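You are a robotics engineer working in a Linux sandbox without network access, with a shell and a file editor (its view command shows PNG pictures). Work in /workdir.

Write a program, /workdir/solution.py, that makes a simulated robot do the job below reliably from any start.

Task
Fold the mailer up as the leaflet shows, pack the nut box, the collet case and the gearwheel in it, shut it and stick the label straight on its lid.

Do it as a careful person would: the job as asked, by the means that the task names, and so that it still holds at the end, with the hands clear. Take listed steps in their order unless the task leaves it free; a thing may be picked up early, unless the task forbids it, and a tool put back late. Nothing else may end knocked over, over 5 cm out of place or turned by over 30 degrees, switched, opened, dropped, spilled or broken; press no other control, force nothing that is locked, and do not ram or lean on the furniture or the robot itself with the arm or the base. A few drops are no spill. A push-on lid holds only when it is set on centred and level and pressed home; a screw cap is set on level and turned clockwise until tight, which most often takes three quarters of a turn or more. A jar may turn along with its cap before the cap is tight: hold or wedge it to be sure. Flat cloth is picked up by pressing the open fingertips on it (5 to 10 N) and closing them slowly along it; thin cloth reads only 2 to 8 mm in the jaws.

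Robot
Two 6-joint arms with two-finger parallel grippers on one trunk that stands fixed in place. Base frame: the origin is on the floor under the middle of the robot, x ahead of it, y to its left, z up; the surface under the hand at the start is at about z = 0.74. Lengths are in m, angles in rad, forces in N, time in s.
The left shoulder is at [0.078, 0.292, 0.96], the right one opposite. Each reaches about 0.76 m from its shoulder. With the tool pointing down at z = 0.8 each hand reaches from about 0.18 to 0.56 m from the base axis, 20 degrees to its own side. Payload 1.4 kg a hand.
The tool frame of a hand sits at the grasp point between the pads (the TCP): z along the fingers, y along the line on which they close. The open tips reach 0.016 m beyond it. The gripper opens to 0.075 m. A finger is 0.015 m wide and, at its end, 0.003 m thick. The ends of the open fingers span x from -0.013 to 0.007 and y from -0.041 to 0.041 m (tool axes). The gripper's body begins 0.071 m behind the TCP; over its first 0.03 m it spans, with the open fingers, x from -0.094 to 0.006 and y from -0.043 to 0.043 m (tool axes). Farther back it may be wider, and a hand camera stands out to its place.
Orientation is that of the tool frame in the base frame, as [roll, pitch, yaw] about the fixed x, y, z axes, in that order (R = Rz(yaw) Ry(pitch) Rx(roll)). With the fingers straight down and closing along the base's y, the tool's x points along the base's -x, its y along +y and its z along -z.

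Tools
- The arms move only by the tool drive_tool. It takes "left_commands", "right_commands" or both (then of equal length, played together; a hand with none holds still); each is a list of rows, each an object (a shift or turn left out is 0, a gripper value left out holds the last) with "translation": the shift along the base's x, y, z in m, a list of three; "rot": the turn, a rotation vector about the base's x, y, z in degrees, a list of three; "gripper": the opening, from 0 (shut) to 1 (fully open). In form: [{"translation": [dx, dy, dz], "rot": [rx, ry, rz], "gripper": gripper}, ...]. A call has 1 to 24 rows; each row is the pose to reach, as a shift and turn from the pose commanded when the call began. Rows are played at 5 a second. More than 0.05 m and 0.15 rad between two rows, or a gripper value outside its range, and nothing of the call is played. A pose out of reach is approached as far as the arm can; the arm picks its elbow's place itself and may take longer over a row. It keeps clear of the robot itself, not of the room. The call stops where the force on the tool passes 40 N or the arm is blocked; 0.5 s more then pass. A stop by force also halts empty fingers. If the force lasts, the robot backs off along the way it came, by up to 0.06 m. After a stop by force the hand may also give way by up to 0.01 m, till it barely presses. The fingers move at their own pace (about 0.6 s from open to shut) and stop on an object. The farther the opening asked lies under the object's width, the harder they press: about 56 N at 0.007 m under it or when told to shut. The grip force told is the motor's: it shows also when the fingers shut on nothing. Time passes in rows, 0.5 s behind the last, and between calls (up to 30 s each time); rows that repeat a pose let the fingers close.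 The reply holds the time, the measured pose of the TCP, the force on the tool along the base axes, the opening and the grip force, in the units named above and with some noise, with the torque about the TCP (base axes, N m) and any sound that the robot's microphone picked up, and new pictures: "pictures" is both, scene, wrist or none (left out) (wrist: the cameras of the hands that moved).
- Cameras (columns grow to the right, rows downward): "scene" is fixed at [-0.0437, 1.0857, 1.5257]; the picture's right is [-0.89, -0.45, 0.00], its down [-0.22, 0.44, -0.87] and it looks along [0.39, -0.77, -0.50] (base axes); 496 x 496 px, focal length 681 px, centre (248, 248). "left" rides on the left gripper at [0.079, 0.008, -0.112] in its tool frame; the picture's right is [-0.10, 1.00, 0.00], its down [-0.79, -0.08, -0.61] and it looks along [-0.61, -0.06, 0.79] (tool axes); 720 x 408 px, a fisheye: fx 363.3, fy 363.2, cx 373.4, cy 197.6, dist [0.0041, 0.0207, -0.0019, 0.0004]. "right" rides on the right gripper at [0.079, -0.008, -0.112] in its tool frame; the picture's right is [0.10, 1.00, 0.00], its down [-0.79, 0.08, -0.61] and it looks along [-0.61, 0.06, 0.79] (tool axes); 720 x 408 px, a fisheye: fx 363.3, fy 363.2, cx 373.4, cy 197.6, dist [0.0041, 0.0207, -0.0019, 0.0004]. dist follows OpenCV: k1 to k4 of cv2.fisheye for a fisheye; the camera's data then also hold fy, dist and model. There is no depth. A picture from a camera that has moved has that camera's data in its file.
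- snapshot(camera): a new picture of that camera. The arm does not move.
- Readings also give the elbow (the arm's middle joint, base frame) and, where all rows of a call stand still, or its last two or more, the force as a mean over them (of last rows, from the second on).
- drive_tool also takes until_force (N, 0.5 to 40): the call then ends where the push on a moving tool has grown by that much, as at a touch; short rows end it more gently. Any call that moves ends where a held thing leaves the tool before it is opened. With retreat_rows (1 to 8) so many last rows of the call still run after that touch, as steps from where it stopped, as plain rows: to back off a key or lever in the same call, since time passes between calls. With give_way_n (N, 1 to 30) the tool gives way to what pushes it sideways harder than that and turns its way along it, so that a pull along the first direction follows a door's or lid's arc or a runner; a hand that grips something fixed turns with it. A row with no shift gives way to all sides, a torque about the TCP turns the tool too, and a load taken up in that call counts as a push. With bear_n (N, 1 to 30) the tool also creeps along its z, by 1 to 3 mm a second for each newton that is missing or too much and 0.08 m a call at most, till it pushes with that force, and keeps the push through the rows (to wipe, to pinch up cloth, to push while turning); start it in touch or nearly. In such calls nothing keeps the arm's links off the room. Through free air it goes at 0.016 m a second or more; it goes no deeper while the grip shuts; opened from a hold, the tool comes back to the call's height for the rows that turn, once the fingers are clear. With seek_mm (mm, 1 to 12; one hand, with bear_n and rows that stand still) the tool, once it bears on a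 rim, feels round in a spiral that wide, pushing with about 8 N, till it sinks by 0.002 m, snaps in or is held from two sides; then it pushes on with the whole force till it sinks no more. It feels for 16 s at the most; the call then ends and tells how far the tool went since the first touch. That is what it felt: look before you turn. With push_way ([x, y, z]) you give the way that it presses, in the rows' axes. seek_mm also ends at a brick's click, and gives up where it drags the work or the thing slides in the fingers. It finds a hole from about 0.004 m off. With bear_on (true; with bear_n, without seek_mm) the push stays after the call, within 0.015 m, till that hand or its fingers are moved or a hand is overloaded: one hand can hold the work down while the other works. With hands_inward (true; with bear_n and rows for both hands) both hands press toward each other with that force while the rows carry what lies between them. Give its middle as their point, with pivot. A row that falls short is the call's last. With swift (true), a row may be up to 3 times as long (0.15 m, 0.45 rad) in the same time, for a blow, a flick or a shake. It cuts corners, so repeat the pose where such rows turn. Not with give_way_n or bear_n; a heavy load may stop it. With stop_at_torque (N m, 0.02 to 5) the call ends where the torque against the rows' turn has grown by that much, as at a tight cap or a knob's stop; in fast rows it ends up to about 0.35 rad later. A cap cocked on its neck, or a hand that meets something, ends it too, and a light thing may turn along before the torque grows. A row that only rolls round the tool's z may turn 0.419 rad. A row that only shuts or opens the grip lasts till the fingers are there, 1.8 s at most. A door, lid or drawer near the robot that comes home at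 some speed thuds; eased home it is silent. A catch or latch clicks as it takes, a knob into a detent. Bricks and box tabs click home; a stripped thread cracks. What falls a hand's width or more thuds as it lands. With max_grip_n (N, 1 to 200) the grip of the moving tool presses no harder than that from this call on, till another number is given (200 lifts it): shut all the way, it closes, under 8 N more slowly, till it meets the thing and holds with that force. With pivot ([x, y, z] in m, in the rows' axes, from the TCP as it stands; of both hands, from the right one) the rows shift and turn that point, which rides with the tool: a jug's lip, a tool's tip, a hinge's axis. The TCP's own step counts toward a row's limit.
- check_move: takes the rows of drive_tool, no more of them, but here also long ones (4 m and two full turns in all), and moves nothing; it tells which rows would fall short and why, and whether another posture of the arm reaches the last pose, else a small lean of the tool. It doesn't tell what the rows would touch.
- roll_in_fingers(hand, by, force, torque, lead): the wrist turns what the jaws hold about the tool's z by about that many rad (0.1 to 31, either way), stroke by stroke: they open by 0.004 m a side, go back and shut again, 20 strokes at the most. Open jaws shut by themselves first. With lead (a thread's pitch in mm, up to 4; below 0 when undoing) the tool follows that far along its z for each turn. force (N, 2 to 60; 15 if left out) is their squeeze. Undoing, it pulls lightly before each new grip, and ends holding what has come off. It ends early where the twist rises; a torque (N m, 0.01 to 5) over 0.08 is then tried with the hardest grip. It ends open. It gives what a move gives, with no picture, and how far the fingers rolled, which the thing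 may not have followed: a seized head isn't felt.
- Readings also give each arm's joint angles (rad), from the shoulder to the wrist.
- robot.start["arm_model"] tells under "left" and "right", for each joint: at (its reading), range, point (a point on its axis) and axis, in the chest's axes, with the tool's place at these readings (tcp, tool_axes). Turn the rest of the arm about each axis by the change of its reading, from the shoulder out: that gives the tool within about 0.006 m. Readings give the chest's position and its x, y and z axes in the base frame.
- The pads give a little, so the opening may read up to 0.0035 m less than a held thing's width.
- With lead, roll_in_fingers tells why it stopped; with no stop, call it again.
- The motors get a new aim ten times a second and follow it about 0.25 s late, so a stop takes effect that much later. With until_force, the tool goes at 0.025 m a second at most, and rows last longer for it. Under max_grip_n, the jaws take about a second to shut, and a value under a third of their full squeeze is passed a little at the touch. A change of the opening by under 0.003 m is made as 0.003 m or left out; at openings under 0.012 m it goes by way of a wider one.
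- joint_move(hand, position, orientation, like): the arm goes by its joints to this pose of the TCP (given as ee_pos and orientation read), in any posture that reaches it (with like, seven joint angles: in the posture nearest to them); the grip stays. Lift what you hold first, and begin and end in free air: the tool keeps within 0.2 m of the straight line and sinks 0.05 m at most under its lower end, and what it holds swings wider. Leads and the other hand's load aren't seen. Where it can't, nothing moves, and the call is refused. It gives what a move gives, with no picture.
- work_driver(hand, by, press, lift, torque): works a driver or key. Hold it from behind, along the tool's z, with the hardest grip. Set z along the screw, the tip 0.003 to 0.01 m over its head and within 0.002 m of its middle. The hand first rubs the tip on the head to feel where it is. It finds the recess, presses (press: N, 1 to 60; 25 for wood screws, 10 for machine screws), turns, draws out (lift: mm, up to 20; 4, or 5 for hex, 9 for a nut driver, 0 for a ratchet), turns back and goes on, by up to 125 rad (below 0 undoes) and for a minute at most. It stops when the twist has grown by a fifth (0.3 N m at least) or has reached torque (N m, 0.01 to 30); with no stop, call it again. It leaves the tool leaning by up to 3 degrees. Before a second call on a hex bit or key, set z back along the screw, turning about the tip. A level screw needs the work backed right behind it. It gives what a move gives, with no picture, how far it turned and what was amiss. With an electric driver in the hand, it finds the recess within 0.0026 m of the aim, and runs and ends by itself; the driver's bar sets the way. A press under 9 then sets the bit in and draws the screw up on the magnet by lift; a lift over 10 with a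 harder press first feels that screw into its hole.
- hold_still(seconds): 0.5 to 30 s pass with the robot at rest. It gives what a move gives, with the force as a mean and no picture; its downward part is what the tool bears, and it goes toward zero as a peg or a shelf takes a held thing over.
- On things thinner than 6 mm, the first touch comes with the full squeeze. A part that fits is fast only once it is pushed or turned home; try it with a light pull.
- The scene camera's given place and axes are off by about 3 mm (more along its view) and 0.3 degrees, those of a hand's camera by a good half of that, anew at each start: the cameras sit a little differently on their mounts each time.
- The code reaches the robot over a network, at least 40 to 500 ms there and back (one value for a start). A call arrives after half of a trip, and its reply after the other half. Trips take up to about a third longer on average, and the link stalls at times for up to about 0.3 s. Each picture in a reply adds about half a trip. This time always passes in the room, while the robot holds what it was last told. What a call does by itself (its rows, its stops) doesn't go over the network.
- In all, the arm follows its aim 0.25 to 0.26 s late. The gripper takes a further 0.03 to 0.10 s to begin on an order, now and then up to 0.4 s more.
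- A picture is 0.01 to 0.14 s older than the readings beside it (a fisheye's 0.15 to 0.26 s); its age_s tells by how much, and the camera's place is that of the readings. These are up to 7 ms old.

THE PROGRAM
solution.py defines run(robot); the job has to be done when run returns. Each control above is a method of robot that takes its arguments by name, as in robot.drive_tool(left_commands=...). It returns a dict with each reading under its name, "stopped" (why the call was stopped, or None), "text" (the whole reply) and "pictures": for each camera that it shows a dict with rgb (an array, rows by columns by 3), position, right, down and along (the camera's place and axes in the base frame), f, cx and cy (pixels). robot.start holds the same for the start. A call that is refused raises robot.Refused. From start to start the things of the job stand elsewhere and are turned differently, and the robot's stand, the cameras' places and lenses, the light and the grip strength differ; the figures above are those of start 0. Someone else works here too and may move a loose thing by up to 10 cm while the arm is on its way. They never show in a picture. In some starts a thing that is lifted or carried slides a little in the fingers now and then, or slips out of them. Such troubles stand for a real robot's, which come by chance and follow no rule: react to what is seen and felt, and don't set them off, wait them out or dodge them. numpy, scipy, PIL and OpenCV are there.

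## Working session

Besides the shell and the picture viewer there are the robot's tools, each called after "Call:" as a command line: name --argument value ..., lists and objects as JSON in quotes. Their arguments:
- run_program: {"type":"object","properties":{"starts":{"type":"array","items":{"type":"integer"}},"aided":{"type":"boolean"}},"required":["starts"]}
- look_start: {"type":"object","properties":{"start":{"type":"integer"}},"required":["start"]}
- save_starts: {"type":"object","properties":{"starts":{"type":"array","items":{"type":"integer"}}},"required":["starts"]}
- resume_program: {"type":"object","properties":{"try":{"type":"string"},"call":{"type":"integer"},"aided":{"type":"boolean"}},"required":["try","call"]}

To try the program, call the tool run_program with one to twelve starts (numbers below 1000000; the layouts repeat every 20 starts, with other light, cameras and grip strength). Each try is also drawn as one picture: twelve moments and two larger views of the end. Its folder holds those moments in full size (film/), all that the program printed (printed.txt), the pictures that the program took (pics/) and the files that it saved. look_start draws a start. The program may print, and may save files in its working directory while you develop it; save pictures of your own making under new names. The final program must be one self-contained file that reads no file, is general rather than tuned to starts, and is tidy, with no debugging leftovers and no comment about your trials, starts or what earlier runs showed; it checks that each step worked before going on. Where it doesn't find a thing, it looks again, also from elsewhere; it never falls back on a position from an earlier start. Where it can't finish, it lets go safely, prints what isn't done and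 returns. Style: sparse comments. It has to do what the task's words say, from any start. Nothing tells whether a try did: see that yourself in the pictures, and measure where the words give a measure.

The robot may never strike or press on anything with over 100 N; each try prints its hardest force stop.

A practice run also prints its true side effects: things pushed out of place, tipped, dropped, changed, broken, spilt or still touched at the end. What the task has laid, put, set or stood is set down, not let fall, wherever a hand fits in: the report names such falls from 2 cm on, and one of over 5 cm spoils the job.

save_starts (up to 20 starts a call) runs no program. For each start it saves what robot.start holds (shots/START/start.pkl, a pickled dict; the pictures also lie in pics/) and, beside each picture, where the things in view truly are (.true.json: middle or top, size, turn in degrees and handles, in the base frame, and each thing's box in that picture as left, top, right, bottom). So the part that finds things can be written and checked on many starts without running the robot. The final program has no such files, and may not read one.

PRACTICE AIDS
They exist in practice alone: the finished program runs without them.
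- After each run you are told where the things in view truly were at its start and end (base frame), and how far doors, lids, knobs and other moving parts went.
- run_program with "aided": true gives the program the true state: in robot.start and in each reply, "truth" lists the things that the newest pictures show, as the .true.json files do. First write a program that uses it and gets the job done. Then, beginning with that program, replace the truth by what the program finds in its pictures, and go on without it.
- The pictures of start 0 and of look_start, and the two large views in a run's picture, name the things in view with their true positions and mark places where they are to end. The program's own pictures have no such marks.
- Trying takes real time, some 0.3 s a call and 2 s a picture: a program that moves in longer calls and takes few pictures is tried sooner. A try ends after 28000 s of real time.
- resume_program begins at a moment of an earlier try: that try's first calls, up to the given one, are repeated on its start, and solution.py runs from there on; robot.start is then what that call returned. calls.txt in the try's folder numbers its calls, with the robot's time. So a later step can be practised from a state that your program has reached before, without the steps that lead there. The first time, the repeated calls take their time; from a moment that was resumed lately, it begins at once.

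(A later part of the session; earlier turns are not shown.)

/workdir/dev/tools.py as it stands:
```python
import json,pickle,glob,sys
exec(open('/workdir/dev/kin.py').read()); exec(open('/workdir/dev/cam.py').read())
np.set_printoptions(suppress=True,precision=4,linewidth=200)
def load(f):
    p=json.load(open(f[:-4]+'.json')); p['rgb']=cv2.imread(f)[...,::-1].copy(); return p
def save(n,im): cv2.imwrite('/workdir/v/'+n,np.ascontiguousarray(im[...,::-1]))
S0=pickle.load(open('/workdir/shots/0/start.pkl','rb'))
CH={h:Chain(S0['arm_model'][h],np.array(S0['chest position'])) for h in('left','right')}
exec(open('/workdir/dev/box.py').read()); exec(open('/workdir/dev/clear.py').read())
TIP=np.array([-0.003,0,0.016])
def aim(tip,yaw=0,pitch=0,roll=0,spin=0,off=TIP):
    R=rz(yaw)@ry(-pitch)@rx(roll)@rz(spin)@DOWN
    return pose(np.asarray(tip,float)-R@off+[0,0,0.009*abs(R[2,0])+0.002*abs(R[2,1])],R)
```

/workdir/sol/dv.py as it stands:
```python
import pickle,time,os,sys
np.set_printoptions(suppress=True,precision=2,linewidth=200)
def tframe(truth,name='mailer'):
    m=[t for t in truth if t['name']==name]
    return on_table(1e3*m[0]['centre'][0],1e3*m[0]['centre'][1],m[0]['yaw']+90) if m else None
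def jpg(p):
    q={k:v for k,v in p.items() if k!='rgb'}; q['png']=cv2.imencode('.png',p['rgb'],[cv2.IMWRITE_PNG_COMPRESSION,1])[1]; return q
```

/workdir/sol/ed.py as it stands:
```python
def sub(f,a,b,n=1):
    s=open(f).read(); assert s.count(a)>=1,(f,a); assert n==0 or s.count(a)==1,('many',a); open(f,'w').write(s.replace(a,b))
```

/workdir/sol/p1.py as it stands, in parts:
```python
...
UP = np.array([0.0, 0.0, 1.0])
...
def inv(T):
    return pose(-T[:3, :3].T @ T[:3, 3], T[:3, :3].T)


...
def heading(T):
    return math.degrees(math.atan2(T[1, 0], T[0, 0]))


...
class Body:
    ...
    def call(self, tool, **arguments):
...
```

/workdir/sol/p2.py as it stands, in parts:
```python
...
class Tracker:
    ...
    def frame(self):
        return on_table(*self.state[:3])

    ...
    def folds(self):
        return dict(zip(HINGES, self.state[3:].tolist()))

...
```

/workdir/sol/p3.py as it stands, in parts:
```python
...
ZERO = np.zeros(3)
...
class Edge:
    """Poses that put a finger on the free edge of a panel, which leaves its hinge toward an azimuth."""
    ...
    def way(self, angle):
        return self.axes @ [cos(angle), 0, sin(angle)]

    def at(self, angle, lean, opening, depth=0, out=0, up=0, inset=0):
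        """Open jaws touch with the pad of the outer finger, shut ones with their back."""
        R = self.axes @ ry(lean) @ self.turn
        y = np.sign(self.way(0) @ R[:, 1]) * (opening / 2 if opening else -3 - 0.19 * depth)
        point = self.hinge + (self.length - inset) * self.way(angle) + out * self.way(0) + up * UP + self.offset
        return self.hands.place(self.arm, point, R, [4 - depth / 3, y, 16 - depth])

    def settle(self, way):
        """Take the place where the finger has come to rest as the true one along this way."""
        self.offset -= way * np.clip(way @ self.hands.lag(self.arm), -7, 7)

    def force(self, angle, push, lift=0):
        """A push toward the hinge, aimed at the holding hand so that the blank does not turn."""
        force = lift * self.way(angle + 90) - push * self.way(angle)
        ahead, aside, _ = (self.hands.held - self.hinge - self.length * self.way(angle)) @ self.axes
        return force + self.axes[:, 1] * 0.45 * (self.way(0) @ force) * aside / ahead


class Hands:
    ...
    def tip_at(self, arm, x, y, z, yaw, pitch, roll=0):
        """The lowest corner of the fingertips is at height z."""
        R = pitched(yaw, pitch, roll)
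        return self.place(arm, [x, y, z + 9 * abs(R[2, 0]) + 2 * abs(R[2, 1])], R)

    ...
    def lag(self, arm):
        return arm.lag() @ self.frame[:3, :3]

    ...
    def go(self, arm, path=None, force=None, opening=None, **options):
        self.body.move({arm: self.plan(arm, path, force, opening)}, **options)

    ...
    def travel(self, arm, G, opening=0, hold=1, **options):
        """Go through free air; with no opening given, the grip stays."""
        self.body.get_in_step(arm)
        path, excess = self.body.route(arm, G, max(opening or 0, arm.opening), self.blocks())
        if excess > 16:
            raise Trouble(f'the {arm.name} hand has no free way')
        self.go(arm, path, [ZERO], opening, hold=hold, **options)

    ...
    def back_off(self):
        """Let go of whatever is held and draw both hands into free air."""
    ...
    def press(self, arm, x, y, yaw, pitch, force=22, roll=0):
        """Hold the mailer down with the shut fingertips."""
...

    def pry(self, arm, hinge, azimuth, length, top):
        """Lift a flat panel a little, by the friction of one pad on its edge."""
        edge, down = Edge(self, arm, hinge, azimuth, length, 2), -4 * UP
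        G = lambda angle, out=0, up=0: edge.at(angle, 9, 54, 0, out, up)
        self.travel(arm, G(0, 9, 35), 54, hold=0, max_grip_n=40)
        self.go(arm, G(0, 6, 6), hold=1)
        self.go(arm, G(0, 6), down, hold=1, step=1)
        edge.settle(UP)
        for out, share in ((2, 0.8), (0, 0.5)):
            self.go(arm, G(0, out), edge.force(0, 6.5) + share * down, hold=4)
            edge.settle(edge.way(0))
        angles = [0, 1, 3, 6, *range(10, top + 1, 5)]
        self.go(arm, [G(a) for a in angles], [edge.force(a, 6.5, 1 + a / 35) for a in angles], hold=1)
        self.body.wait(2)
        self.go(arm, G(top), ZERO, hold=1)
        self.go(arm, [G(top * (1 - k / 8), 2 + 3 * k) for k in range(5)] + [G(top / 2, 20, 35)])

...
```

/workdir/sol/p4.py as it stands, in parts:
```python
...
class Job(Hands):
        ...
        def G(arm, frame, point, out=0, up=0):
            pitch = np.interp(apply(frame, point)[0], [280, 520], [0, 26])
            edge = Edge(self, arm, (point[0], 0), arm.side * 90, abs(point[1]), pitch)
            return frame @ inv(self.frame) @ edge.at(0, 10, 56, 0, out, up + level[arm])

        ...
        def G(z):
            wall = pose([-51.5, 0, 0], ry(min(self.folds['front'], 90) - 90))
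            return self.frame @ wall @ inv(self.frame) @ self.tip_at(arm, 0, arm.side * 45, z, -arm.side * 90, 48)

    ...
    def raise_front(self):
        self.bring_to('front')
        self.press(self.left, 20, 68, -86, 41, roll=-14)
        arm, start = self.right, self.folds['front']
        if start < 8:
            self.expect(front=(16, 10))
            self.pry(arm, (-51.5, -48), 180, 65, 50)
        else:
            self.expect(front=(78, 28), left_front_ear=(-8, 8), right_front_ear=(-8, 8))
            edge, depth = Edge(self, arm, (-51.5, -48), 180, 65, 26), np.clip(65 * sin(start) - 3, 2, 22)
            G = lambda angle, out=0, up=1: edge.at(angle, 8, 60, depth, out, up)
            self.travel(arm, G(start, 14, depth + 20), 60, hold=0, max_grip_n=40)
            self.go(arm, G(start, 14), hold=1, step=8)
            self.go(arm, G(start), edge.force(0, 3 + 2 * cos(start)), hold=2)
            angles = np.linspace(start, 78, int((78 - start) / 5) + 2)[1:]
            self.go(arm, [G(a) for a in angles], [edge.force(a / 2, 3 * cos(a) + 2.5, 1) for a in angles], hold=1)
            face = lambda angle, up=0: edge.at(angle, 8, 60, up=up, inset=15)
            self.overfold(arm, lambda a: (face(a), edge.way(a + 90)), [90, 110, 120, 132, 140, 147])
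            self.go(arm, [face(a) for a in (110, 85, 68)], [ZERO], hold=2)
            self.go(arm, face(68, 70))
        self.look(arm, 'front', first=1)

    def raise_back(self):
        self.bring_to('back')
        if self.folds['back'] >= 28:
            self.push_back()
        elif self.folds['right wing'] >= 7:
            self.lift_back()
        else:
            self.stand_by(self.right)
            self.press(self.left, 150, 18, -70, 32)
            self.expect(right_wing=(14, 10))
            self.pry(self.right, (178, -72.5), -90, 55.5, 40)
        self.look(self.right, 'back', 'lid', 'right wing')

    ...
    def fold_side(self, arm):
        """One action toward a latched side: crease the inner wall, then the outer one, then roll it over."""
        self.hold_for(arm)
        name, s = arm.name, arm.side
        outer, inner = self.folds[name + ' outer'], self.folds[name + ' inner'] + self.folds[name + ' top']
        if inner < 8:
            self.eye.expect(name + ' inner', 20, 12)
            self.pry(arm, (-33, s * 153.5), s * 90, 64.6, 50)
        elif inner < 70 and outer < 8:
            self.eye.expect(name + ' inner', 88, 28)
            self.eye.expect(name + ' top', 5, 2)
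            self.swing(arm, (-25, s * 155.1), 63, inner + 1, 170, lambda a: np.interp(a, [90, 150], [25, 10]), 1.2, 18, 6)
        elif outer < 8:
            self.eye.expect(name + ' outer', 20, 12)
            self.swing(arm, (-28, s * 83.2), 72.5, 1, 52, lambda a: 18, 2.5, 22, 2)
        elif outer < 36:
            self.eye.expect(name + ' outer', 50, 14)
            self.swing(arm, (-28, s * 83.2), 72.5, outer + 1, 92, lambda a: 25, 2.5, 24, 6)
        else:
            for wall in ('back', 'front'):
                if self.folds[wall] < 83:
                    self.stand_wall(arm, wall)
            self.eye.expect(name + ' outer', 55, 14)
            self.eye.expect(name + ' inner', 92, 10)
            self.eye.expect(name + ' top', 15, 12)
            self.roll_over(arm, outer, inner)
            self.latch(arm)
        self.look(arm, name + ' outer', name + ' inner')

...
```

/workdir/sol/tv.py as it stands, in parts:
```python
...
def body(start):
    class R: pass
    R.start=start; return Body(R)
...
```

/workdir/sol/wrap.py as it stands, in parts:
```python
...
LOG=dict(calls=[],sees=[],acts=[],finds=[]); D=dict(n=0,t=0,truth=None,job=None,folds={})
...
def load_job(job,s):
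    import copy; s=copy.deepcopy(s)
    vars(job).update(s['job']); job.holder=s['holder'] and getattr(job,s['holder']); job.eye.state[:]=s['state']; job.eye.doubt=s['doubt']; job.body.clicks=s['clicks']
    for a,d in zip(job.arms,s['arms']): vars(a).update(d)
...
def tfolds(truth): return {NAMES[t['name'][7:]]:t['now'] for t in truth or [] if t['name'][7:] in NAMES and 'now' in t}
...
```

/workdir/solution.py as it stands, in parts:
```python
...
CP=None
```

```bash
cd /workdir/sol; export OMP_NUM_THREADS=1; for s in 5 9 14; do python3 rp.py 103_start$s c 48 66 | grep -E 'pry:11[01]|press:1068|look:1013|snap' | cut -c1-130 | sed 's/raise_front:[0-9]*\.//'; done
```

```text
48 130 look:1013.snap:984 snap M(-8,2,-0,0)  
53 144 press:1068  l(20,68,9) lag(2,-6,2) z7.6 f(0,0,-22) o0  
54 150 pry:1108.travel:974  r(-126,-48,35) lag(0,-2,-0) z35.4 f(0,0,0) o54  
55 151 pry:1109  r(-122,-48,6) lag(-0,-1,0) z5.8 f(0,0,0) o54  
56 154 pry:1110  r(-122,-48,0) lag(1,0,-0) z0.3 f(0,0,-4) o54  
57 155 pry:1113  r(-118,-48,0) lag(-5,-4,-1) z0.8 f(6,2,-3) o54  
58 157 pry:1113  r(-112,-48,0) lag(1,-4,-1) z0.8 f(6,2,-2) o55  
59 161 pry:1116  r(-90,-48,50) lag(-37,-29,-2) z51.6 f(6,3,-3) o54  
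60 161 pry:1117.wait:314 snap M(-1,0,1,0)  
61 164 pry:1117.wait:314 hold  
62 165 pry:1118  r(-90,-48,50) lag(1,1,1) z49.0 f(0,0,0) o54  
63 167 pry:1119  r(-127,-48,63) lag(1,1,1) z61.5 f(0,0,0) o54  
66 174 look:1013.snap:984 snap M(-1,0,1,0)  
48 118 look:1013.snap:984 snap M(-0,-1,1,0)  
53 131 press:1068  l(20,68,9) lag(3,-5,3) z5.9 f(0,0,-22) o0  
54 136 pry:1108.travel:974  r(-125,-48,35) lag(-14,6,-25) z59.8 f(0,0,0) o54  
55 138 pry:1108.travel:974  r(-125,-48,35) lag(-1,0,-0) z35.5 f(0,0,0) o54  
56 139 pry:1109  r(-122,-48,6) lag(-0,-0,-2) z7.6 f(0,0,0) o54  
57 141 pry:1110  r(-122,-48,0) lag(1,1,-1) z1.1 f(0,0,-4) o54  
58 143 pry:1113  r(-118,-48,1) lag(-5,-3,-1) z1.8 f(6,2,-3) o55  
59 144 pry:1113  r(-111,-48,1) lag(1,-3,-1) z2.0 f(6,2,-2) o55  
60 148 pry:1116  r(-89,-48,51) lag(-45,-32,-9) z59.5 f(6,3,-3) o54  
61 148 pry:1117.wait:314 snap M(3,5,1,0)  
62 150 pry:1117.wait:314 hold  
63 151 pry:1118  r(-89,-48,51) lag(-1,0,-1) z52.4 f(0,0,0) o54  
64 154 pry:1119  r(-126,-48,64) lag(1,2,3) z60.6 f(0,0,0) o54  
52 133 press:1068  l(20,68,9) lag(2,-6,6) z3.5 f(0,0,-22) o0  
53 138 pry:1108.travel:974  r(-126,-48,35) lag(-8,5,-14) z49.2 f(0,0,0) o54  
54 140 pry:1108.travel:974  r(-126,-48,35) lag(0,-1,-2) z37.3 f(0,0,0) o54  
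55 140 pry:1109  r(-123,-48,6) lag(1,-1,-1) z7.0 f(0,0,0) o54  
56 142 pry:1110  r(-123,-48,0) lag(2,-1,-1) z1.2 f(0,0,-4) o54  
57 144 pry:1113  r(-118,-48,1) lag(-5,-4,-1) z2.4 f(6,2,-3) o54  
58 146 pry:1113  r(-112,-48,1) lag(2,-3,-1) z2.4 f(6,2,-2) o54  
59 149 pry:1116  r(-90,-48,51) lag(-43,-31,-8) z58.6 f(6,3,-3) o54  
60 149 pry:1117.wait:314 snap M(7,4,2,0)  
61 152 pry:1117.wait:314 hold  
62 153 pry:1118  r(-90,-48,51) lag(-2,-2,-1) z52.4 f(0,0,0) o54  
63 155 pry:1119  r(-127,-48,64) lag(1,1,3) z60.8 f(0,0,0) o54  
66 161 look:1013.snap:984 snap M(7,4,2,0)  
```

```bash
cd /workdir/sol; export OMP_NUM_THREADS=1; cat > x1.py <<'E'
def run(robot):
    start=CP['start']
    class R:
        def __getattr__(s,k): return start if k=='start' else getattr(robot,k)
    LOG['start']=start; j=D['job']=Job(R()); load_job(j,CP['cp']); D['n']=CP['n']; arm=j.right
    def truth():
        j.body.call('snapshot',camera='scene'); m=[t for t in D['truth'] if t['name']=='mailer'][0]; return tframe(D['truth']),tfolds(D['truth']),m.get('tilt',0)
    T0=truth()[0]; gauge=j.frame@inv(T0)
    def trial(y=-48,push=7,aim=0,lean=10,pitch=1,op=36,lift=1,grow=0):
        edge=Edge(j,arm,(-51.5,y),180,65,pitch); G=lambda a,out=0,up=0:edge.at(a,lean,op,0,out,up)
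        def F(a,p,l=0):
            f=edge.force(a,p,l); f[1]*=aim/0.45; return f
        j.travel(arm,G(0,8,22),op,hold=0,max_grip_n=40); j.go(arm,G(0,6,6),hold=1); j.go(arm,G(0,6),-4*UP,hold=1,step=1); edge.settle(UP)
        for k,d in enumerate((3.2,2)):
            j.go(arm,G(0,2*(k==0)),F(0,push)-d*UP,hold=4); edge.settle(edge.way(0))
        o=''
        for A in((0,1,3,6,10),(14,18),(22,26),(30,35),(40,45)):
            j.go(arm,[G(a) for a in A],[F(a,push+grow*a/45,lift+a/35) for a in A],hold=2); lag=j.lag(arm); felt=np.array(LOG['calls'][-1]['arms']['r']['felt'])
            slip=lag[0]<-15; o+=f" {A[-1]}:lag{lag.round().astype(int).tolist()}f{(-felt).round(1).tolist()}".replace(', ',',')
            if slip: break
        T,f,tilt=truth(); a=A[-1]
        j.go(arm,G(a,0,2),ZERO,hold=1); j.go(arm,[G(a*.8,6,4),G(a*.6,14,12)]); T,f2,_=truth(); j.frame=gauge@T
        if f2['front']>2:
            j.travel(arm,j.tip_at(arm,-105,-48,60,90,5)); j.go(arm,j.tip_at(arm,-108,-48,3,90,5),-5*UP,hold=8,step=5); j.go(arm,j.tip_at(arm,-108,-48,45,90,5),[ZERO]); T,f3,_=truth(); j.frame=gauge@T; o+=f" flat {f3['front']:.1f}"
        return f"{o} front {f['front']:.0f}>{f2['front']:.1f} tilt {tilt:.0f} yaw {heading(T):.0f}"
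    for k in TRIALS:
        try: print(k,trial(**k))
        except Trouble as e: print(k,str(e)[:70]); j.back_off(); j.frame=gauge@truth()[0]; j.press(j.left,20,68,-86,41,roll=-14)
TRIALS=[dict(push=5),dict(push=6.5,aim=.45),dict(push=6.5),dict(push=7,y=-20),dict(push=9,y=-20),dict(push=9,aim=.2),dict(push=11,y=-20)]
E
./mk cp=103_start5:66 x=x1.py
```

```text
resume at call 66 raising the front wall
```

Call:
resume_program --try "103_start5" --call 66 --aided true

```text
start 5: the program ran to its end; ended at 334 s after 100 calls; force stops 0; side effects: spares box is still touched; picture: runs/104_start5/film.png
truly, at the start (base frame, m): mailer middle [0.337, 0.044, 0.741], turned -88.0 degrees; nut box middle [0.216, 0.332, 0.748], turned 170.0 degrees; mailer inside top [0.341, 0.044, 0.743], turned -88.0 degrees; collet case middle [0.333, 0.468, 0.748], turned 109.0 degrees; gearwheel middle [0.373, 0.391, 0.748], turned 47.0 degrees; label middle [0.46, -0.18, 0.806], turned -90.0 degrees; red gear guard middle [0.24, -0.485, 0.765], turned -90.0 degrees; spindle gear middle [0.35, -0.543, 0.767], turned 0.0 degrees; mailer left inner wall middle [0.332, 0.23, 0.741], turned to -0.0 degrees (shut 90.0, open 0.0); mailer left wall top middle [0.333, 0.195, 0.741], turned to -0.0 degrees (shut 90.0, open 0.0); motor module middle [0.14, -0.481, 0.766], turned -90.0 degrees; leaflet middle [0.534, 0.405, 0.873], turned -90.0 degrees; mailer left outer wall middle [0.334, 0.159, 0.741], turned to -0.0 degrees (shut 90.0, open 0.0); mailer right inner wall middle [0.342, -0.143, 0.741], turned to -0.0 degrees (shut 90.0, open 0.0); mailer left front ear middle [0.252, 0.144, 0.741], turned to -0.0 degrees (shut 90.0, open 0.0); headstock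 middle [0.169, -0.575, 0.776], turned -90.0 degrees
truly, at the end (base frame, m): mailer middle [0.363, 0.04, 0.741], turned -79.0 degrees; nut box middle [0.216, 0.332, 0.748], turned 170.0 degrees; mailer inside top [0.367, 0.041, 0.743], turned -79.0 degrees; collet case middle [0.333, 0.468, 0.748], turned 109.0 degrees; gearwheel middle [0.279, 0.401, 0.748], turned 37.0 degrees; label middle [0.46, -0.18, 0.806], turned -90.0 degrees; mailer left outer wall middle [0.341, 0.154, 0.742], turned to 0.5 degrees (shut 90.0, open 0.0); mailer left back ear middle [0.424, 0.157, 0.742], turned to 1.1 degrees (shut 90.0, open 0.0); mailer left wall top middle [0.334, 0.189, 0.742], turned to 0.0 degrees (shut 90.0, open 0.0); mailer front wall middle [0.282, 0.024, 0.748], turned to 12.0 degrees (shut 90.0, open 0.0); mailer right front ear middle [0.303, -0.076, 0.748], turned to 0.1 degrees (shut 90.0, open 0.0); mailer back wall middle [0.446, 0.057, 0.741], turned to 0.0 degrees (shut 90.0, open 0.0); mailer left front ear middle [0.263, 0.125, 0.748], turned to 0.1 degrees (shut 90.0, open 0.0); mailer left inner wall middle [0.327, 0.223, 0.742], turned to 0.0 degrees (shut 90.0, open 0.0); mailer right outer wall middle [0.385, -0.074, 0.742], turned to 0.1 degrees (shut 90.0, open 0.0); mailer left lid wing middle [0.507, 0.166, 0.742], turned to 0.5 degrees (shut 90.0, open 0.0)
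truly, parts that move: mailer left inner wall turns from 90 (shut) to 0 (open) degrees: -0 at the start, -0 to -0 on the way, 0 at the end; mailer left wall top turns from 90 (shut) to 0 (open) degrees: -0 at the start, -0 to -0 on the way, 0 at the end; mailer left outer wall turns from 90 (shut) to 0 (open) degrees: -0 at the start, -0 to 1 on the way, 0.5 at the end; mailer right inner wall turns from 90 (shut) to 0 (open) degrees: -0 at the start, -0 to -0 on the way, -0 at the end; mailer left front ear turns from 90 (shut) to 0 (open) degrees: -0 at the start, -0 to 0.2 on the way, 0.1 at the end; mailer right front ear turns from 90 (shut) to 0 (open) degrees: -0 at the start, -0 to 0.1 on the way, 0.1 at the end; mailer right wall top turns from 90 (shut) to 0 (open) degrees: -0 at the start, -0 to -0 on the way, 0 at the end; mailer right outer wall turns from 90 (shut) to 0 (open) degrees: -0 at the start, -0 to 0.1 on the way, 0.1 at the end
{'push': 5}  10:lag[-25,-5,-1]f[-0.3,-1.0,1.3] front 1>0.6 tilt 0 yaw 3
{'push': 6.5, 'aim': 0.45}  10:lag[0,-4,5]f[5.2,2.2,1.7] 18:lag[-36,-29,-8]f[-0.0,-1.2,0.2] front 0>0.0 tilt 0 yaw 4
{'push': 6.5}  10:lag[-31,-7,-3]f[1.3,0.2,1.0] front 1>0.6 tilt 0 yaw 7
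{'push': 7, 'y': -20}  10:lag[-1,4,5]f[6.3,2.0,1.4] 18:lag[-1,5,6]f[6.0,2.3,2.5] 26:lag[0,7,10]f[4.4,1.8,2.3] 35:lag[2,8,11]f[5.7,1.3,1.8] 45:lag[4,9,11]f[5.3,2.6,1.1] flat 6.9 front 33>11.3 tilt 0 yaw 10
{'push': 9, 'y': -20}  10:lag[-1,0,1]f[8.7,1.9,0.6] 18:lag[-2,0,1]f[8.7,2.9,0.1] 26:lag[-1,0,5]f[7.6,1.6,-0.2] 35:lag[0,0,7]f[7.9,1.5,-1.0] 45:lag[-1,0,7]f[5.8,1.4,-0.9] flat 9.2 front 47>20.6 tilt 0 yaw 11
{'push': 9, 'aim': 0.2}  10:lag[-2,-5,-1]f[7.7,2.1,-0.3] 18:lag[-3,-5,0]f[9.1,2.8,-1.3] 26:lag[-4,-5,0]f[8.1,2.5,-2.0] 35:lag[-24,-13,-2]f[4.4,1.4,-0.2] flat 11.3 front 63>29.5 tilt 0 yaw 11
{'push': 11, 'y': -20}  10:lag[-45,-9,-12]f[4.2,2.2,-0.9] flat 12.0 front 66>29.8 tilt 0 yaw 11
```

```bash
cd /workdir/sol; export OMP_NUM_THREADS=1 OPENBLAS_NUM_THREADS=1
python3 - <<'E'
from ed import sub
sub('p4.py',"""        self.press(self.left, 20, 68, -86, 41, roll=-14)
        arm, start = self.right, self.folds['front']
        if start < 8:
""","""        arm, start = self.right, self.folds['front']
        if start < 8:
            self.press(self.left, 20, 24, -82, 42, roll=-16)
""")
sub('p4.py',"""            self.pry(arm, (-51.5, -48), 180, 65, 50)
        else:
""","""            self.pry(arm, (-51.5, -34), 180, 65, 48, 10)
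        else:
            self.press(self.left, 20, 68, -86, 40, roll=-8)
""")
sub('p4.py',"-90, 55.5, 40)","-90, 55.5, 42, 8)")
sub('p4.py',"64.6, 50)","64.6, 50, 8)")
sub('p3.py',"def pry(self, arm, hinge, azimuth, length, top):","def pry(self, arm, hinge, azimuth, length, top, push):")
sub('p3.py',"edge.at(angle, 9, 54, 0, out, up)","edge.at(angle, 10, 36, 0, out, up)")
sub('p3.py',"G(0, 9, 35), 54, hold=0","G(0, 9, 35), 36, hold=0")
sub('p3.py',"for out, share in ((2, 0.8), (0, 0.5)):\n            self.go(arm, G(0, out), edge.force(0, 6.5) + share * down, hold=4)","for out, force in ((2, edge.force(0, 6) + 0.8 * down), (0, edge.force(0, push) + 0.6 * down)):\n            self.go(arm, G(0, out), force, hold=4)")
sub('p3.py',"edge.force(a, 6.5, 1 + a / 35)","edge.force(a, push * (1 - a / 200), 1 + a / 35)")
sub('p3.py',"Edge(self, arm, hinge, azimuth, length, 2)","Edge(self, arm, hinge, azimuth, length, 1)")
E
ONLY='pry|^raise_front.(pr|[lr] )' STOP='left side' python3 dry.py 2 5 12 17 0 9 | sed 's/.*; //'
```

```text
fold_side.pry r label 2:9 5:9 17:9
raise_back.pry r disp 2:11 5:11 12:11 17:11
raise_front.pry r CMD 2:9 5:5 12:4 0:8 9:11
```

```bash
cd /workdir/sol; ./mk TMAX=1300 LAST=9
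```

```text
(no output)
```

Call:
run_program --starts '[9,2,5,0]' --aided true

```text
start 9: the program ran to its end; ended at 1197 s after 489 calls; force stops 0; side effects: spares box right side is still touched; spares box right inner is still touched; spares box right dust is still touched; spares box right roll is still touched; picture: runs/105_start9/film.png
truly, at the start (base frame, m): mailer middle [0.38, -0.086, 0.741], turned -84.0 degrees; nut box middle [0.446, 0.284, 0.748], turned 22.0 degrees; mailer inside top [0.384, -0.085, 0.743], turned -84.0 degrees; collet case middle [0.367, 0.377, 0.748], turned -94.0 degrees; gearwheel middle [0.304, 0.219, 0.748], turned -131.0 degrees; label middle [0.56, -0.28, 0.806], turned -90.0 degrees; mailer left inner wall middle [0.36, 0.1, 0.741], turned to -0.0 degrees (shut 90.0, open 0.0); mailer front wall middle [0.296, -0.095, 0.741], turned to 0.0 degrees (shut 90.0, open 0.0); mailer left wall top middle [0.364, 0.065, 0.741], turned to -0.0 degrees (shut 90.0, open 0.0); mailer left front ear middle [0.287, 0.007, 0.741], turned to -0.0 degrees (shut 90.0, open 0.0); mailer left outer wall middle [0.367, 0.03, 0.741], turned to -0.0 degrees (shut 90.0, open 0.0); mailer right front ear middle [0.308, -0.197, 0.741], turned to -0.0 degrees (shut 90.0, open 0.0); mailer left back ear middle [0.451, 0.025, 0.741], turned to 0.0 degrees (shut 90.0, open 0.0); mailer right outer wall middle [0.392, -0.201, 0.741], turned to -0.0 degrees (shut 90.0, open 0.0); mailer back wall middle [0.463, -0.077, 0.741], turned to -0.0 degrees (shut 90.0, open 0.0); leaflet middle [0.634, 0.293, 0.873], turned -91.0 degrees
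truly, at the end (base frame, m): mailer middle [0.387, -0.072, 0.741], turned -88.0 degrees; nut box middle [0.446, 0.284, 0.748], turned 22.0 degrees; mailer inside top [0.391, -0.072, 0.743], turned -88.0 degrees; collet case middle [0.367, 0.377, 0.748], turned -94.0 degrees; gearwheel middle [0.311, 0.256, 0.748], turned -142.0 degrees; label middle [0.56, -0.28, 0.806], turned -90.0 degrees; mailer right outer wall middle [0.39, -0.155, 0.774], turned to 90.3 degrees (shut 90.0, open 0.0); mailer right inner wall middle [0.39, -0.148, 0.775], turned to 89.2 degrees (shut 90.0, open 0.0); mailer right wall top middle [0.39, -0.151, 0.806], turned to 91.2 degrees (shut 90.0, open 0.0); mailer right front ear middle [0.36, -0.153, 0.773], turned to 89.9 degrees (shut 90.0, open 0.0); mailer back wall middle [0.44, -0.07, 0.774], turned to 88.5 degrees (shut 90.0, open 0.0); mailer right lid wing middle [0.443, -0.166, 0.856], turned to 8.8 degrees (shut 90.0, open 0.0); mailer front wall middle [0.335, -0.073, 0.774], turned to 88.8 degrees (shut 90.0, open 0.0); mailer lid middle [0.444, -0.07, 0.856], turned to -2.4 degrees (shut 90.0, open 0.0); mailer left lid wing middle [0.441, 0.026, 0.856], turned to -1.1 degrees (shut 90.0, open 0.0); mailer left wall top middle [0.385, 0.008, 0.807], turned to 86.4 degrees (shut 90.0, open 0.0)
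truly, parts that move: mailer left inner wall turns from 90 (shut) to 0 (open) degrees: -0 at the start, -0 to 154.7 on the way, 93 at the end; mailer front wall turns from 90 (shut) to 0 (open) degrees: 0 at the start, -0.1 to 144.1 on the way, 88.8 at the end; mailer left wall top turns from 90 (shut) to 0 (open) degrees: -0 at the start, -0.9 to 87.5 on the way, 86.4 at the end; mailer left front ear turns from 90 (shut) to 0 (open) degrees: -0 at the start, -21.2 to 142.6 on the way, 89.4 at the end; mailer left outer wall turns from 90 (shut) to 0 (open) degrees: -0 at the start, -0 to 90.4 on the way, 89.6 at the end; mailer right front ear turns from 90 (shut) to 0 (open) degrees: -0 at the start, -21.2 to 136.4 on the way, 89.9 at the end; mailer left back ear turns from 90 (shut) to 0 (open) degrees: 0 at the start, -19.4 to 143.3 on the way, 89.4 at the end; mailer right outer wall turns from 90 (shut) to 0 (open) degrees: -0 at the start, -0.1 to 90.4 on the way, 90.3 at the end
last t1197 troubles 0

start 2: the program ran to its end; ended at 732 s after 286 calls; force stops 0; side effects: none; picture: runs/105_start2/film.png
truly, at the start (base frame, m): mailer middle [0.296, -0.203, 0.741], turned -60.0 degrees; nut box middle [0.288, 0.187, 0.748], turned -130.0 degrees; mailer inside top [0.299, -0.201, 0.743], turned -60.0 degrees; collet case middle [0.292, 0.31, 0.748], turned -179.0 degrees; gearwheel middle [0.255, 0.098, 0.748], turned 174.0 degrees; label middle [0.46, -0.38, 0.806], turned -90.0 degrees; mailer back wall middle [0.368, -0.161, 0.741], turned to -0.0 degrees (shut 90.0, open 0.0); mailer right back ear middle [0.418, -0.25, 0.741], turned to 0.0 degrees (shut 90.0, open 0.0); mailer right outer wall middle [0.354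, -0.303, 0.741], turned to -0.0 degrees (shut 90.0, open 0.0); mailer left inner wall middle [0.202, -0.042, 0.741], turned to -0.0 degrees (shut 90.0, open 0.0); mailer front wall middle [0.223, -0.245, 0.741], turned to 0.0 degrees (shut 90.0, open 0.0); mailer right wall top middle [0.372, -0.334, 0.741], turned to -0.0 degrees (shut 90.0, open 0.0); mailer lid middle [0.439, -0.119, 0.741], turned to -0.0 degrees (shut 90.0, open 0.0); mailer left back ear middle [0.315, -0.073, 0.741], turned to 0.0 degrees (shut 90.0, open 0.0); mailer left wall top middle [0.219, -0.072, 0.741], turned to -0.0 degrees (shut 90.0, open 0.0); mailer right front ear middle [0.276, -0.333, 0.741], turned to -0.0 degrees (shut 90.0, open 0.0)
truly, at the end (base frame, m): mailer middle [0.319, -0.158, 0.742], turned -89.0 degrees; nut box middle [0.288, 0.187, 0.748], turned -130.0 degrees; mailer inside top [0.323, -0.157, 0.743], turned -89.0 degrees; collet case middle [0.292, 0.31, 0.748], turned -179.0 degrees; gearwheel middle [0.358, 0.237, 0.748], turned -175.0 degrees; label middle [0.46, -0.38, 0.806], turned -90.0 degrees; mailer left front ear middle [0.262, -0.056, 0.772], turned to -0.7 degrees (shut 90.0, open 0.0); mailer left inner wall middle [0.316, 0.029, 0.742], turned to -0.0 degrees (shut 90.0, open 0.0); mailer left wall top middle [0.317, -0.006, 0.742], turned to 0.0 degrees (shut 90.0, open 0.0); mailer left outer wall middle [0.317, -0.042, 0.742], turned to 0.3 degrees (shut 90.0, open 0.0); mailer left back ear middle [0.4, -0.053, 0.742], turned to 1.3 degrees (shut 90.0, open 0.0); mailer front wall middle [0.264, -0.159, 0.773], turned to 83.0 degrees (shut 90.0, open 0.0); mailer right inner wall middle [0.323, -0.344, 0.742], turned to -0.0 degrees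 (shut 90.0, open 0.0); mailer left lid wing middle [0.484, -0.059, 0.742], turned to 1.3 degrees (shut 90.0, open 0.0); mailer right wall top middle [0.322, -0.309, 0.742], turned to 0.1 degrees (shut 90.0, open 0.0); mailer back wall middle [0.404, -0.156, 0.742], turned to -0.0 degrees (shut 90.0, open 0.0)
truly, parts that move: mailer back wall turns from 90 (shut) to 0 (open) degrees: -0 at the start, -0 to 0.9 on the way, -0 at the end; mailer right back ear turns from 90 (shut) to 0 (open) degrees: 0 at the start, 0 to 0 on the way, 0 at the end; mailer right outer wall turns from 90 (shut) to 0 (open) degrees: -0 at the start, -0 to 0.1 on the way, 0.1 at the end; mailer left inner wall turns from 90 (shut) to 0 (open) degrees: -0 at the start, -0 to -0 on the way, -0 at the end; mailer front wall turns from 90 (shut) to 0 (open) degrees: 0 at the start, -0.1 to 141.5 on the way, 83 at the end; mailer right wall top turns from 90 (shut) to 0 (open) degrees: -0 at the start, -0 to 0.1 on the way, 0.1 at the end; mailer lid turns from 90 (shut) to 0 (open) degrees: -0 at the start, -0 to 0.9 on the way, 0 at the end; mailer left back ear turns from 90 (shut) to 0 (open) degrees: 0 at the start, 0 to 2.4 on the way, 1.3 at the end
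NOT DONE raising the back wall t731 troubles 8

start 5: the program ran to its end; ended at 1300 s after 466 calls; force stops 0; side effects: spares box is still touched; spares box right side is still touched; spares box right inner is still touched; picture: runs/105_start5/film.png
truly, at the start (base frame, m): mailer middle [0.337, 0.044, 0.741], turned -88.0 degrees; nut box middle [0.216, 0.332, 0.748], turned 170.0 degrees; mailer inside top [0.341, 0.044, 0.743], turned -88.0 degrees; collet case middle [0.333, 0.468, 0.748], turned 109.0 degrees; gearwheel middle [0.373, 0.391, 0.748], turned 47.0 degrees; label middle [0.46, -0.18, 0.806], turned -90.0 degrees; red gear guard middle [0.24, -0.485, 0.765], turned -90.0 degrees; spindle gear middle [0.35, -0.543, 0.767], turned 0.0 degrees; mailer left inner wall middle [0.332, 0.23, 0.741], turned to -0.0 degrees (shut 90.0, open 0.0); mailer left wall top middle [0.333, 0.195, 0.741], turned to -0.0 degrees (shut 90.0, open 0.0); motor module middle [0.14, -0.481, 0.766], turned -90.0 degrees; leaflet middle [0.534, 0.405, 0.873], turned -90.0 degrees; mailer left outer wall middle [0.334, 0.159, 0.741], turned to -0.0 degrees (shut 90.0, open 0.0); mailer right inner wall middle [0.342, -0.143, 0.741], turned to -0.0 degrees (shut 90.0, open 0.0); mailer left front ear middle [0.252, 0.144, 0.741], turned to -0.0 degrees (shut 90.0, open 0.0); headstock middle [0.169, -0.575, 0.776], turned -90.0 degrees
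truly, at the end (base frame, m): mailer middle [0.365, 0.124, 0.741], turned -85.0 degrees; nut box middle [0.216, 0.332, 0.748], turned 170.0 degrees; mailer inside top [0.369, 0.125, 0.743], turned -85.0 degrees; collet case middle [0.333, 0.468, 0.748], turned 109.0 degrees; gearwheel middle [0.279, 0.402, 0.748], turned 37.0 degrees; label middle [0.46, -0.18, 0.806], turned -90.0 degrees; mailer right inner wall middle [0.371, 0.058, 0.784], turned to 128.8 degrees (shut 90.0, open 0.0); mailer right outer wall middle [0.373, 0.042, 0.774], turned to 90.4 degrees (shut 90.0, open 0.0); mailer right wall top middle [0.373, 0.043, 0.81], turned to 25.9 degrees (shut 90.0, open 0.0); mailer right front ear middle [0.338, 0.042, 0.776], turned to 89.9 degrees (shut 90.0, open 0.0); mailer right back ear middle [0.408, 0.048, 0.776], turned to 89.9 degrees (shut 90.0, open 0.0); mailer left outer wall middle [0.354, 0.24, 0.742], turned to 0.2 degrees (shut 90.0, open 0.0); mailer left front ear middle [0.298, 0.221, 0.772], turned to -0.5 degrees (shut 90.0, open 0.0); mailer left back ear middle [0.416, 0.232, 0.771], turned to -6.9 degrees (shut 90.0, open 0.0); mailer left wall top middle [0.351, 0.276, 0.742], turned to -0.1 degrees (shut 90.0, open 0.0); mailer front wall middle [0.308, 0.119, 0.773], turned to 79.3 degrees (shut 90.0, open 0.0)
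truly, parts that move: mailer left inner wall turns from 90 (shut) to 0 (open) degrees: -0 at the start, -0 to 0.1 on the way, 0.1 at the end; mailer left wall top turns from 90 (shut) to 0 (open) degrees: -0 at the start, -0.1 to -0 on the way, -0.1 at the end; mailer left outer wall turns from 90 (shut) to 0 (open) degrees: -0 at the start, -0 to 1.5 on the way, 0.2 at the end; mailer right inner wall turns from 90 (shut) to 0 (open) degrees: -0 at the start, -0 to 154.4 on the way, 128.8 at the end; mailer left front ear turns from 90 (shut) to 0 (open) degrees: -0 at the start, -7.6 to 0.4 on the way, -0.5 at the end; mailer right front ear turns from 90 (shut) to 0 (open) degrees: -0 at the start, -7.6 to 135.1 on the way, 89.9 at the end; mailer right wall top turns from 90 (shut) to 0 (open) degrees: -0 at the start, -0.9 to 25.9 on the way, 25.9 at the end; mailer right outer wall turns from 90 (shut) to 0 (open) degrees: -0 at the start, -0.1 to 90.4 on the way, 90.4 at the end
time at folding the right side t1300 troubles 1

start 0: the program ran to its end; ended at 1301 s after 513 calls; force stops 0; side effects: spares box right side is still touched; spares box right inner is still touched; spares box left side is still touched; spares box left inner is still touched; spares box right dust is still touched; spares box right roll is still touched; picture: runs/105_start0/film.png
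truly, at the start (base frame, m): mailer middle [0.42, -0.067, 0.741], turned -92.0 degrees; nut box middle [0.379, 0.254, 0.748], turned 179.0 degrees; mailer inside top [0.424, -0.067, 0.743], turned -92.0 degrees; collet case middle [0.407, 0.375, 0.748], turned -47.0 degrees; gearwheel middle [0.479, 0.252, 0.748], turned -157.0 degrees; label middle [0.61, -0.28, 0.806], turned -90.0 degrees; mailer front wall middle [0.337, -0.064, 0.741], turned to 0.0 degrees (shut 90.0, open 0.0); mailer right front ear middle [0.334, -0.166, 0.741], turned to -0.0 degrees (shut 90.0, open 0.0); mailer right outer wall middle [0.416, -0.183, 0.741], turned to -0.0 degrees (shut 90.0, open 0.0); mailer left front ear middle [0.342, 0.039, 0.741], turned to -0.0 degrees (shut 90.0, open 0.0); mailer right wall top middle [0.414, -0.218, 0.741], turned to -0.0 degrees (shut 90.0, open 0.0); mailer right inner wall middle [0.413, -0.253, 0.741], turned to -0.0 degrees (shut 90.0, open 0.0); mailer left outer wall middle [0.425, 0.049, 0.741], turned to -0.0 degrees (shut 90.0, open 0.0); mailer back wall middle [0.504, -0.07, 0.741], turned to -0.0 degrees (shut 90.0, open 0.0); mailer right back ear middle [0.499, -0.172, 0.741], turned to 0.0 degrees (shut 90.0, open 0.0); mailer left wall top middle [0.426, 0.085, 0.741], turned to -0.0 degrees (shut 90.0, open 0.0)
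truly, at the end (base frame, m): mailer middle [0.388, -0.044, 0.741], turned -87.0 degrees; nut box middle [0.379, 0.254, 0.748], turned 179.0 degrees; mailer inside top [0.392, -0.044, 0.743], turned -87.0 degrees; collet case middle [0.407, 0.375, 0.748], turned -47.0 degrees; gearwheel middle [0.479, 0.252, 0.748], turned -157.0 degrees; label middle [0.61, -0.28, 0.806], turned -90.0 degrees; mailer left inner wall middle [0.385, 0.019, 0.783], turned to 104.1 degrees (shut 90.0, open 0.0); mailer left wall top middle [0.384, 0.036, 0.809], turned to 48.4 degrees (shut 90.0, open 0.0); mailer right outer wall middle [0.392, -0.127, 0.774], turned to 90.3 degrees (shut 90.0, open 0.0); mailer left outer wall middle [0.384, 0.039, 0.774], turned to 89.8 degrees (shut 90.0, open 0.0); mailer right inner wall middle [0.392, -0.121, 0.775], turned to 88.8 degrees (shut 90.0, open 0.0); mailer left front ear middle [0.355, 0.034, 0.773], turned to 89.5 degrees (shut 90.0, open 0.0); mailer right wall top middle [0.392, -0.124, 0.806], turned to 91.6 degrees (shut 90.0, open 0.0); mailer right front ear middle [0.363, -0.126, 0.773], turned to 89.8 degrees (shut 90.0, open 0.0); mailer back wall middle [0.44, -0.042, 0.774], turned to 89.2 degrees (shut 90.0, open 0.0); mailer front wall middle [0.336, -0.047, 0.774], turned to 88.9 degrees (shut 90.0, open 0.0)
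truly, parts that move: mailer front wall turns from 90 (shut) to 0 (open) degrees: 0 at the start, 0 to 147.2 on the way, 88.9 at the end; mailer right front ear turns from 90 (shut) to 0 (open) degrees: -0 at the start, -28.2 to 135.8 on the way, 89.8 at the end; mailer right outer wall turns from 90 (shut) to 0 (open) degrees: -0 at the start, -0 to 90.4 on the way, 90.3 at the end; mailer left front ear turns from 90 (shut) to 0 (open) degrees: -0 at the start, -28.2 to 141.1 on the way, 89.5 at the end; mailer right wall top turns from 90 (shut) to 0 (open) degrees: -0 at the start, -0 to 91.7 on the way, 91.6 at the end; mailer right inner wall turns from 90 (shut) to 0 (open) degrees: -0 at the start, -0 to 154.4 on the way, 88.8 at the end; mailer left outer wall turns from 90 (shut) to 0 (open) degrees: -0 at the start, -0 to 90.4 on the way, 89.8 at the end; mailer back wall turns from 90 (shut) to 0 (open) degrees: -0 at the start, -0 to 144.3 on the way, 89.2 at the end
time at folding the left side t1301 troubles 0
```

```bash
cd /workdir/sol; export OMP_NUM_THREADS=1; python3 rp.py 105 a | cut -c1-1200; python3 rp.py 105 s | cut -c1-700
```

```text
== 105_start0 time at folding the left side t1301
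0@0  | 2@19 front13^32 | 2@67 front88^146 Rfe-13 Lfe-13 | 3@88 Rw14^33 | 3@126 back39^78 Rw1 | 3@153 back143 Rw15 Lbe-6 | 4@174 back74^83 Rbe141 | 5@207 front83 Rfe136 Rbe84 | 6@218 Rfe80 Rt15 Ri30 | 6@234 Rt21 Ri154 | 6@254 Ro52 Rt10 Ri92 | 6@268 Rfe90 Ro90 Rbe90 | 6@282 front88 back87 Rw9 | 7@317 Rt90 Rw3 Lbe151 | 8@337 Lfe141 Lbe90 | 9@348 Lfe83 Lt15 Li33 | 9@365 Lt25 Li154 | 9@387 Lo53 Lt13 Li92 | 9@401 Lfe90 Lo90 | 9@416 Li81 | 9@462  | 9@506 
== 105_start2 NOT DONE raising the back wall t731
0@0  | 1@22  | 2@36 front6 | 2@88 front27^48 | 2@102 front84^141 | 3@124  !!stopped in row 6 (left h..anded pose is now the measured one @raise_back:1499.press:1068 n146 | 3@160  !!stopped in row 6 (left h..anded pose is now the measured one @raise_back:1499.press:1068 n165 | 3@178  !!stopped in row 6 (left h..anded pose is now the measured one @raise_back:1499.press:1068 n183 | 3@196  !!stopped in row 6 (left h..anded pose is now the measured one @raise_back:1499.press:1068 n201 | 3@214  !!stopped in row 6 (left h..anded pose is now the measured one @raise_back:1499.press:1068 n219 | 3@232  !!stopped in row 6 (left h..anded pose is now the measured one @raise_back:1499.press:1068 n237 | 3@250  !!stopped in row 6 (left h..anded pose is now the measured one @raise_back:1499.press:1068 n255 | 3@268  !!stopped in row 6 (left h..anded pose is now the measured one @raise_back:1499.press:1068 n273
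== 105_start5 time at folding the right side t1300
0@0  | 1@20  | 2@33 front7 | 2@67 front21^43 | 2@81 front82^138 | 3@100 Rw18^39 | 3@137 back37^75 Rw2 lid1^10 | 3@164 Rbe-14 back144 Rw16 Lbe-7 | 4@185 Rbe128 back63 | 5@219 Rfe80^135 front78 Rbe75 | 6@231 Ri31 Rt15 | 6@247 Ri154 | 6@268 Ri92 Rt7 Ro52 | 6@282 Rfe89 Ro89 Rbe89 | 6@296 front81 back83 Rw9 | 6@356 back76 | 6@373 Ri93^109 Rfe80 Ro34^58 Rbe75 Rw14 !!the inner wall does not go down @fold_side:1643.roll_over:1668 n390 | 6@404 Rfe89 Ro88 Rbe89 | 6@426 
== 105_start9 last t1197
0@0  | 1@20  | 2@33 front8 | 2@67 front20^43 | 2@81 front48^89 | 2@101 front86^144 Lfe-9 Rfe-9 | 3@116 Rw11^29 | 3@155 back40^80 Rw0 | 3@182 Lbe-6 back143 Rw16 | 4@202 back73 Rbe141 | 5@235 front81 Rfe136 Rbe84 | 6@246 Rfe80 Rt15 Ri33 | 6@262 Rt24 Ri154 | 6@281 Ro52 Rt12 Ri92 | 6@295 Rfe89 Ro89 Rbe89 | 6@309 front88 back88 Rw9 | 7@344 Lbe85^143 Rt88 | 8@380 Lfe84^142 | 9@391 Li32 Lt14 | 9@408 Li155 | 9@428 Li92 Lt4 Lo57 | 9@442 Lo88 Lbe89 | 9@456 Lt86
== 105_start0 time at folding the left side t1301
38 n317r 0.89 (-1,1,-1) Rw 17/9; n337l 0.94 (-1,3,-0) Rw 16/3; n462l 0.93 (-1,4,-0) Li 95/81; n506l 0.94 (-1,4,-0) Li 94/80
== 105_start2 NOT DONE raising the back wall t731
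30 n286l 0.84 (-8,-2,-0) Li 7/-0 Ri 7/-0
== 105_start5 time at folding the right side t1300
39 n201r 0.74 (4,1,-0) Rbe 0/-7; n219r 0.79 (4,1,-0) Lbe -2/-7 back 82/63
== 105_start9 last t1197
39 n344r 0.89 (-1,-7,-1) Rw 17/9; n361r 0.89 (-1,-6,-1) Rw 17/9 Rt 90/84 Ri 90/95; n380l 0.94 (-3,-5,-2) Rw 16/7; n391l 0.94 (-3,-5,-2) Rw 16/8; n404l 0.95 (-3,-5,-2) Rw 15/8; n406l 0.90 (-3,-6,-1) Rw 15/8; n408l 0.94 (-3,-6,-1) Rw 15/8
```

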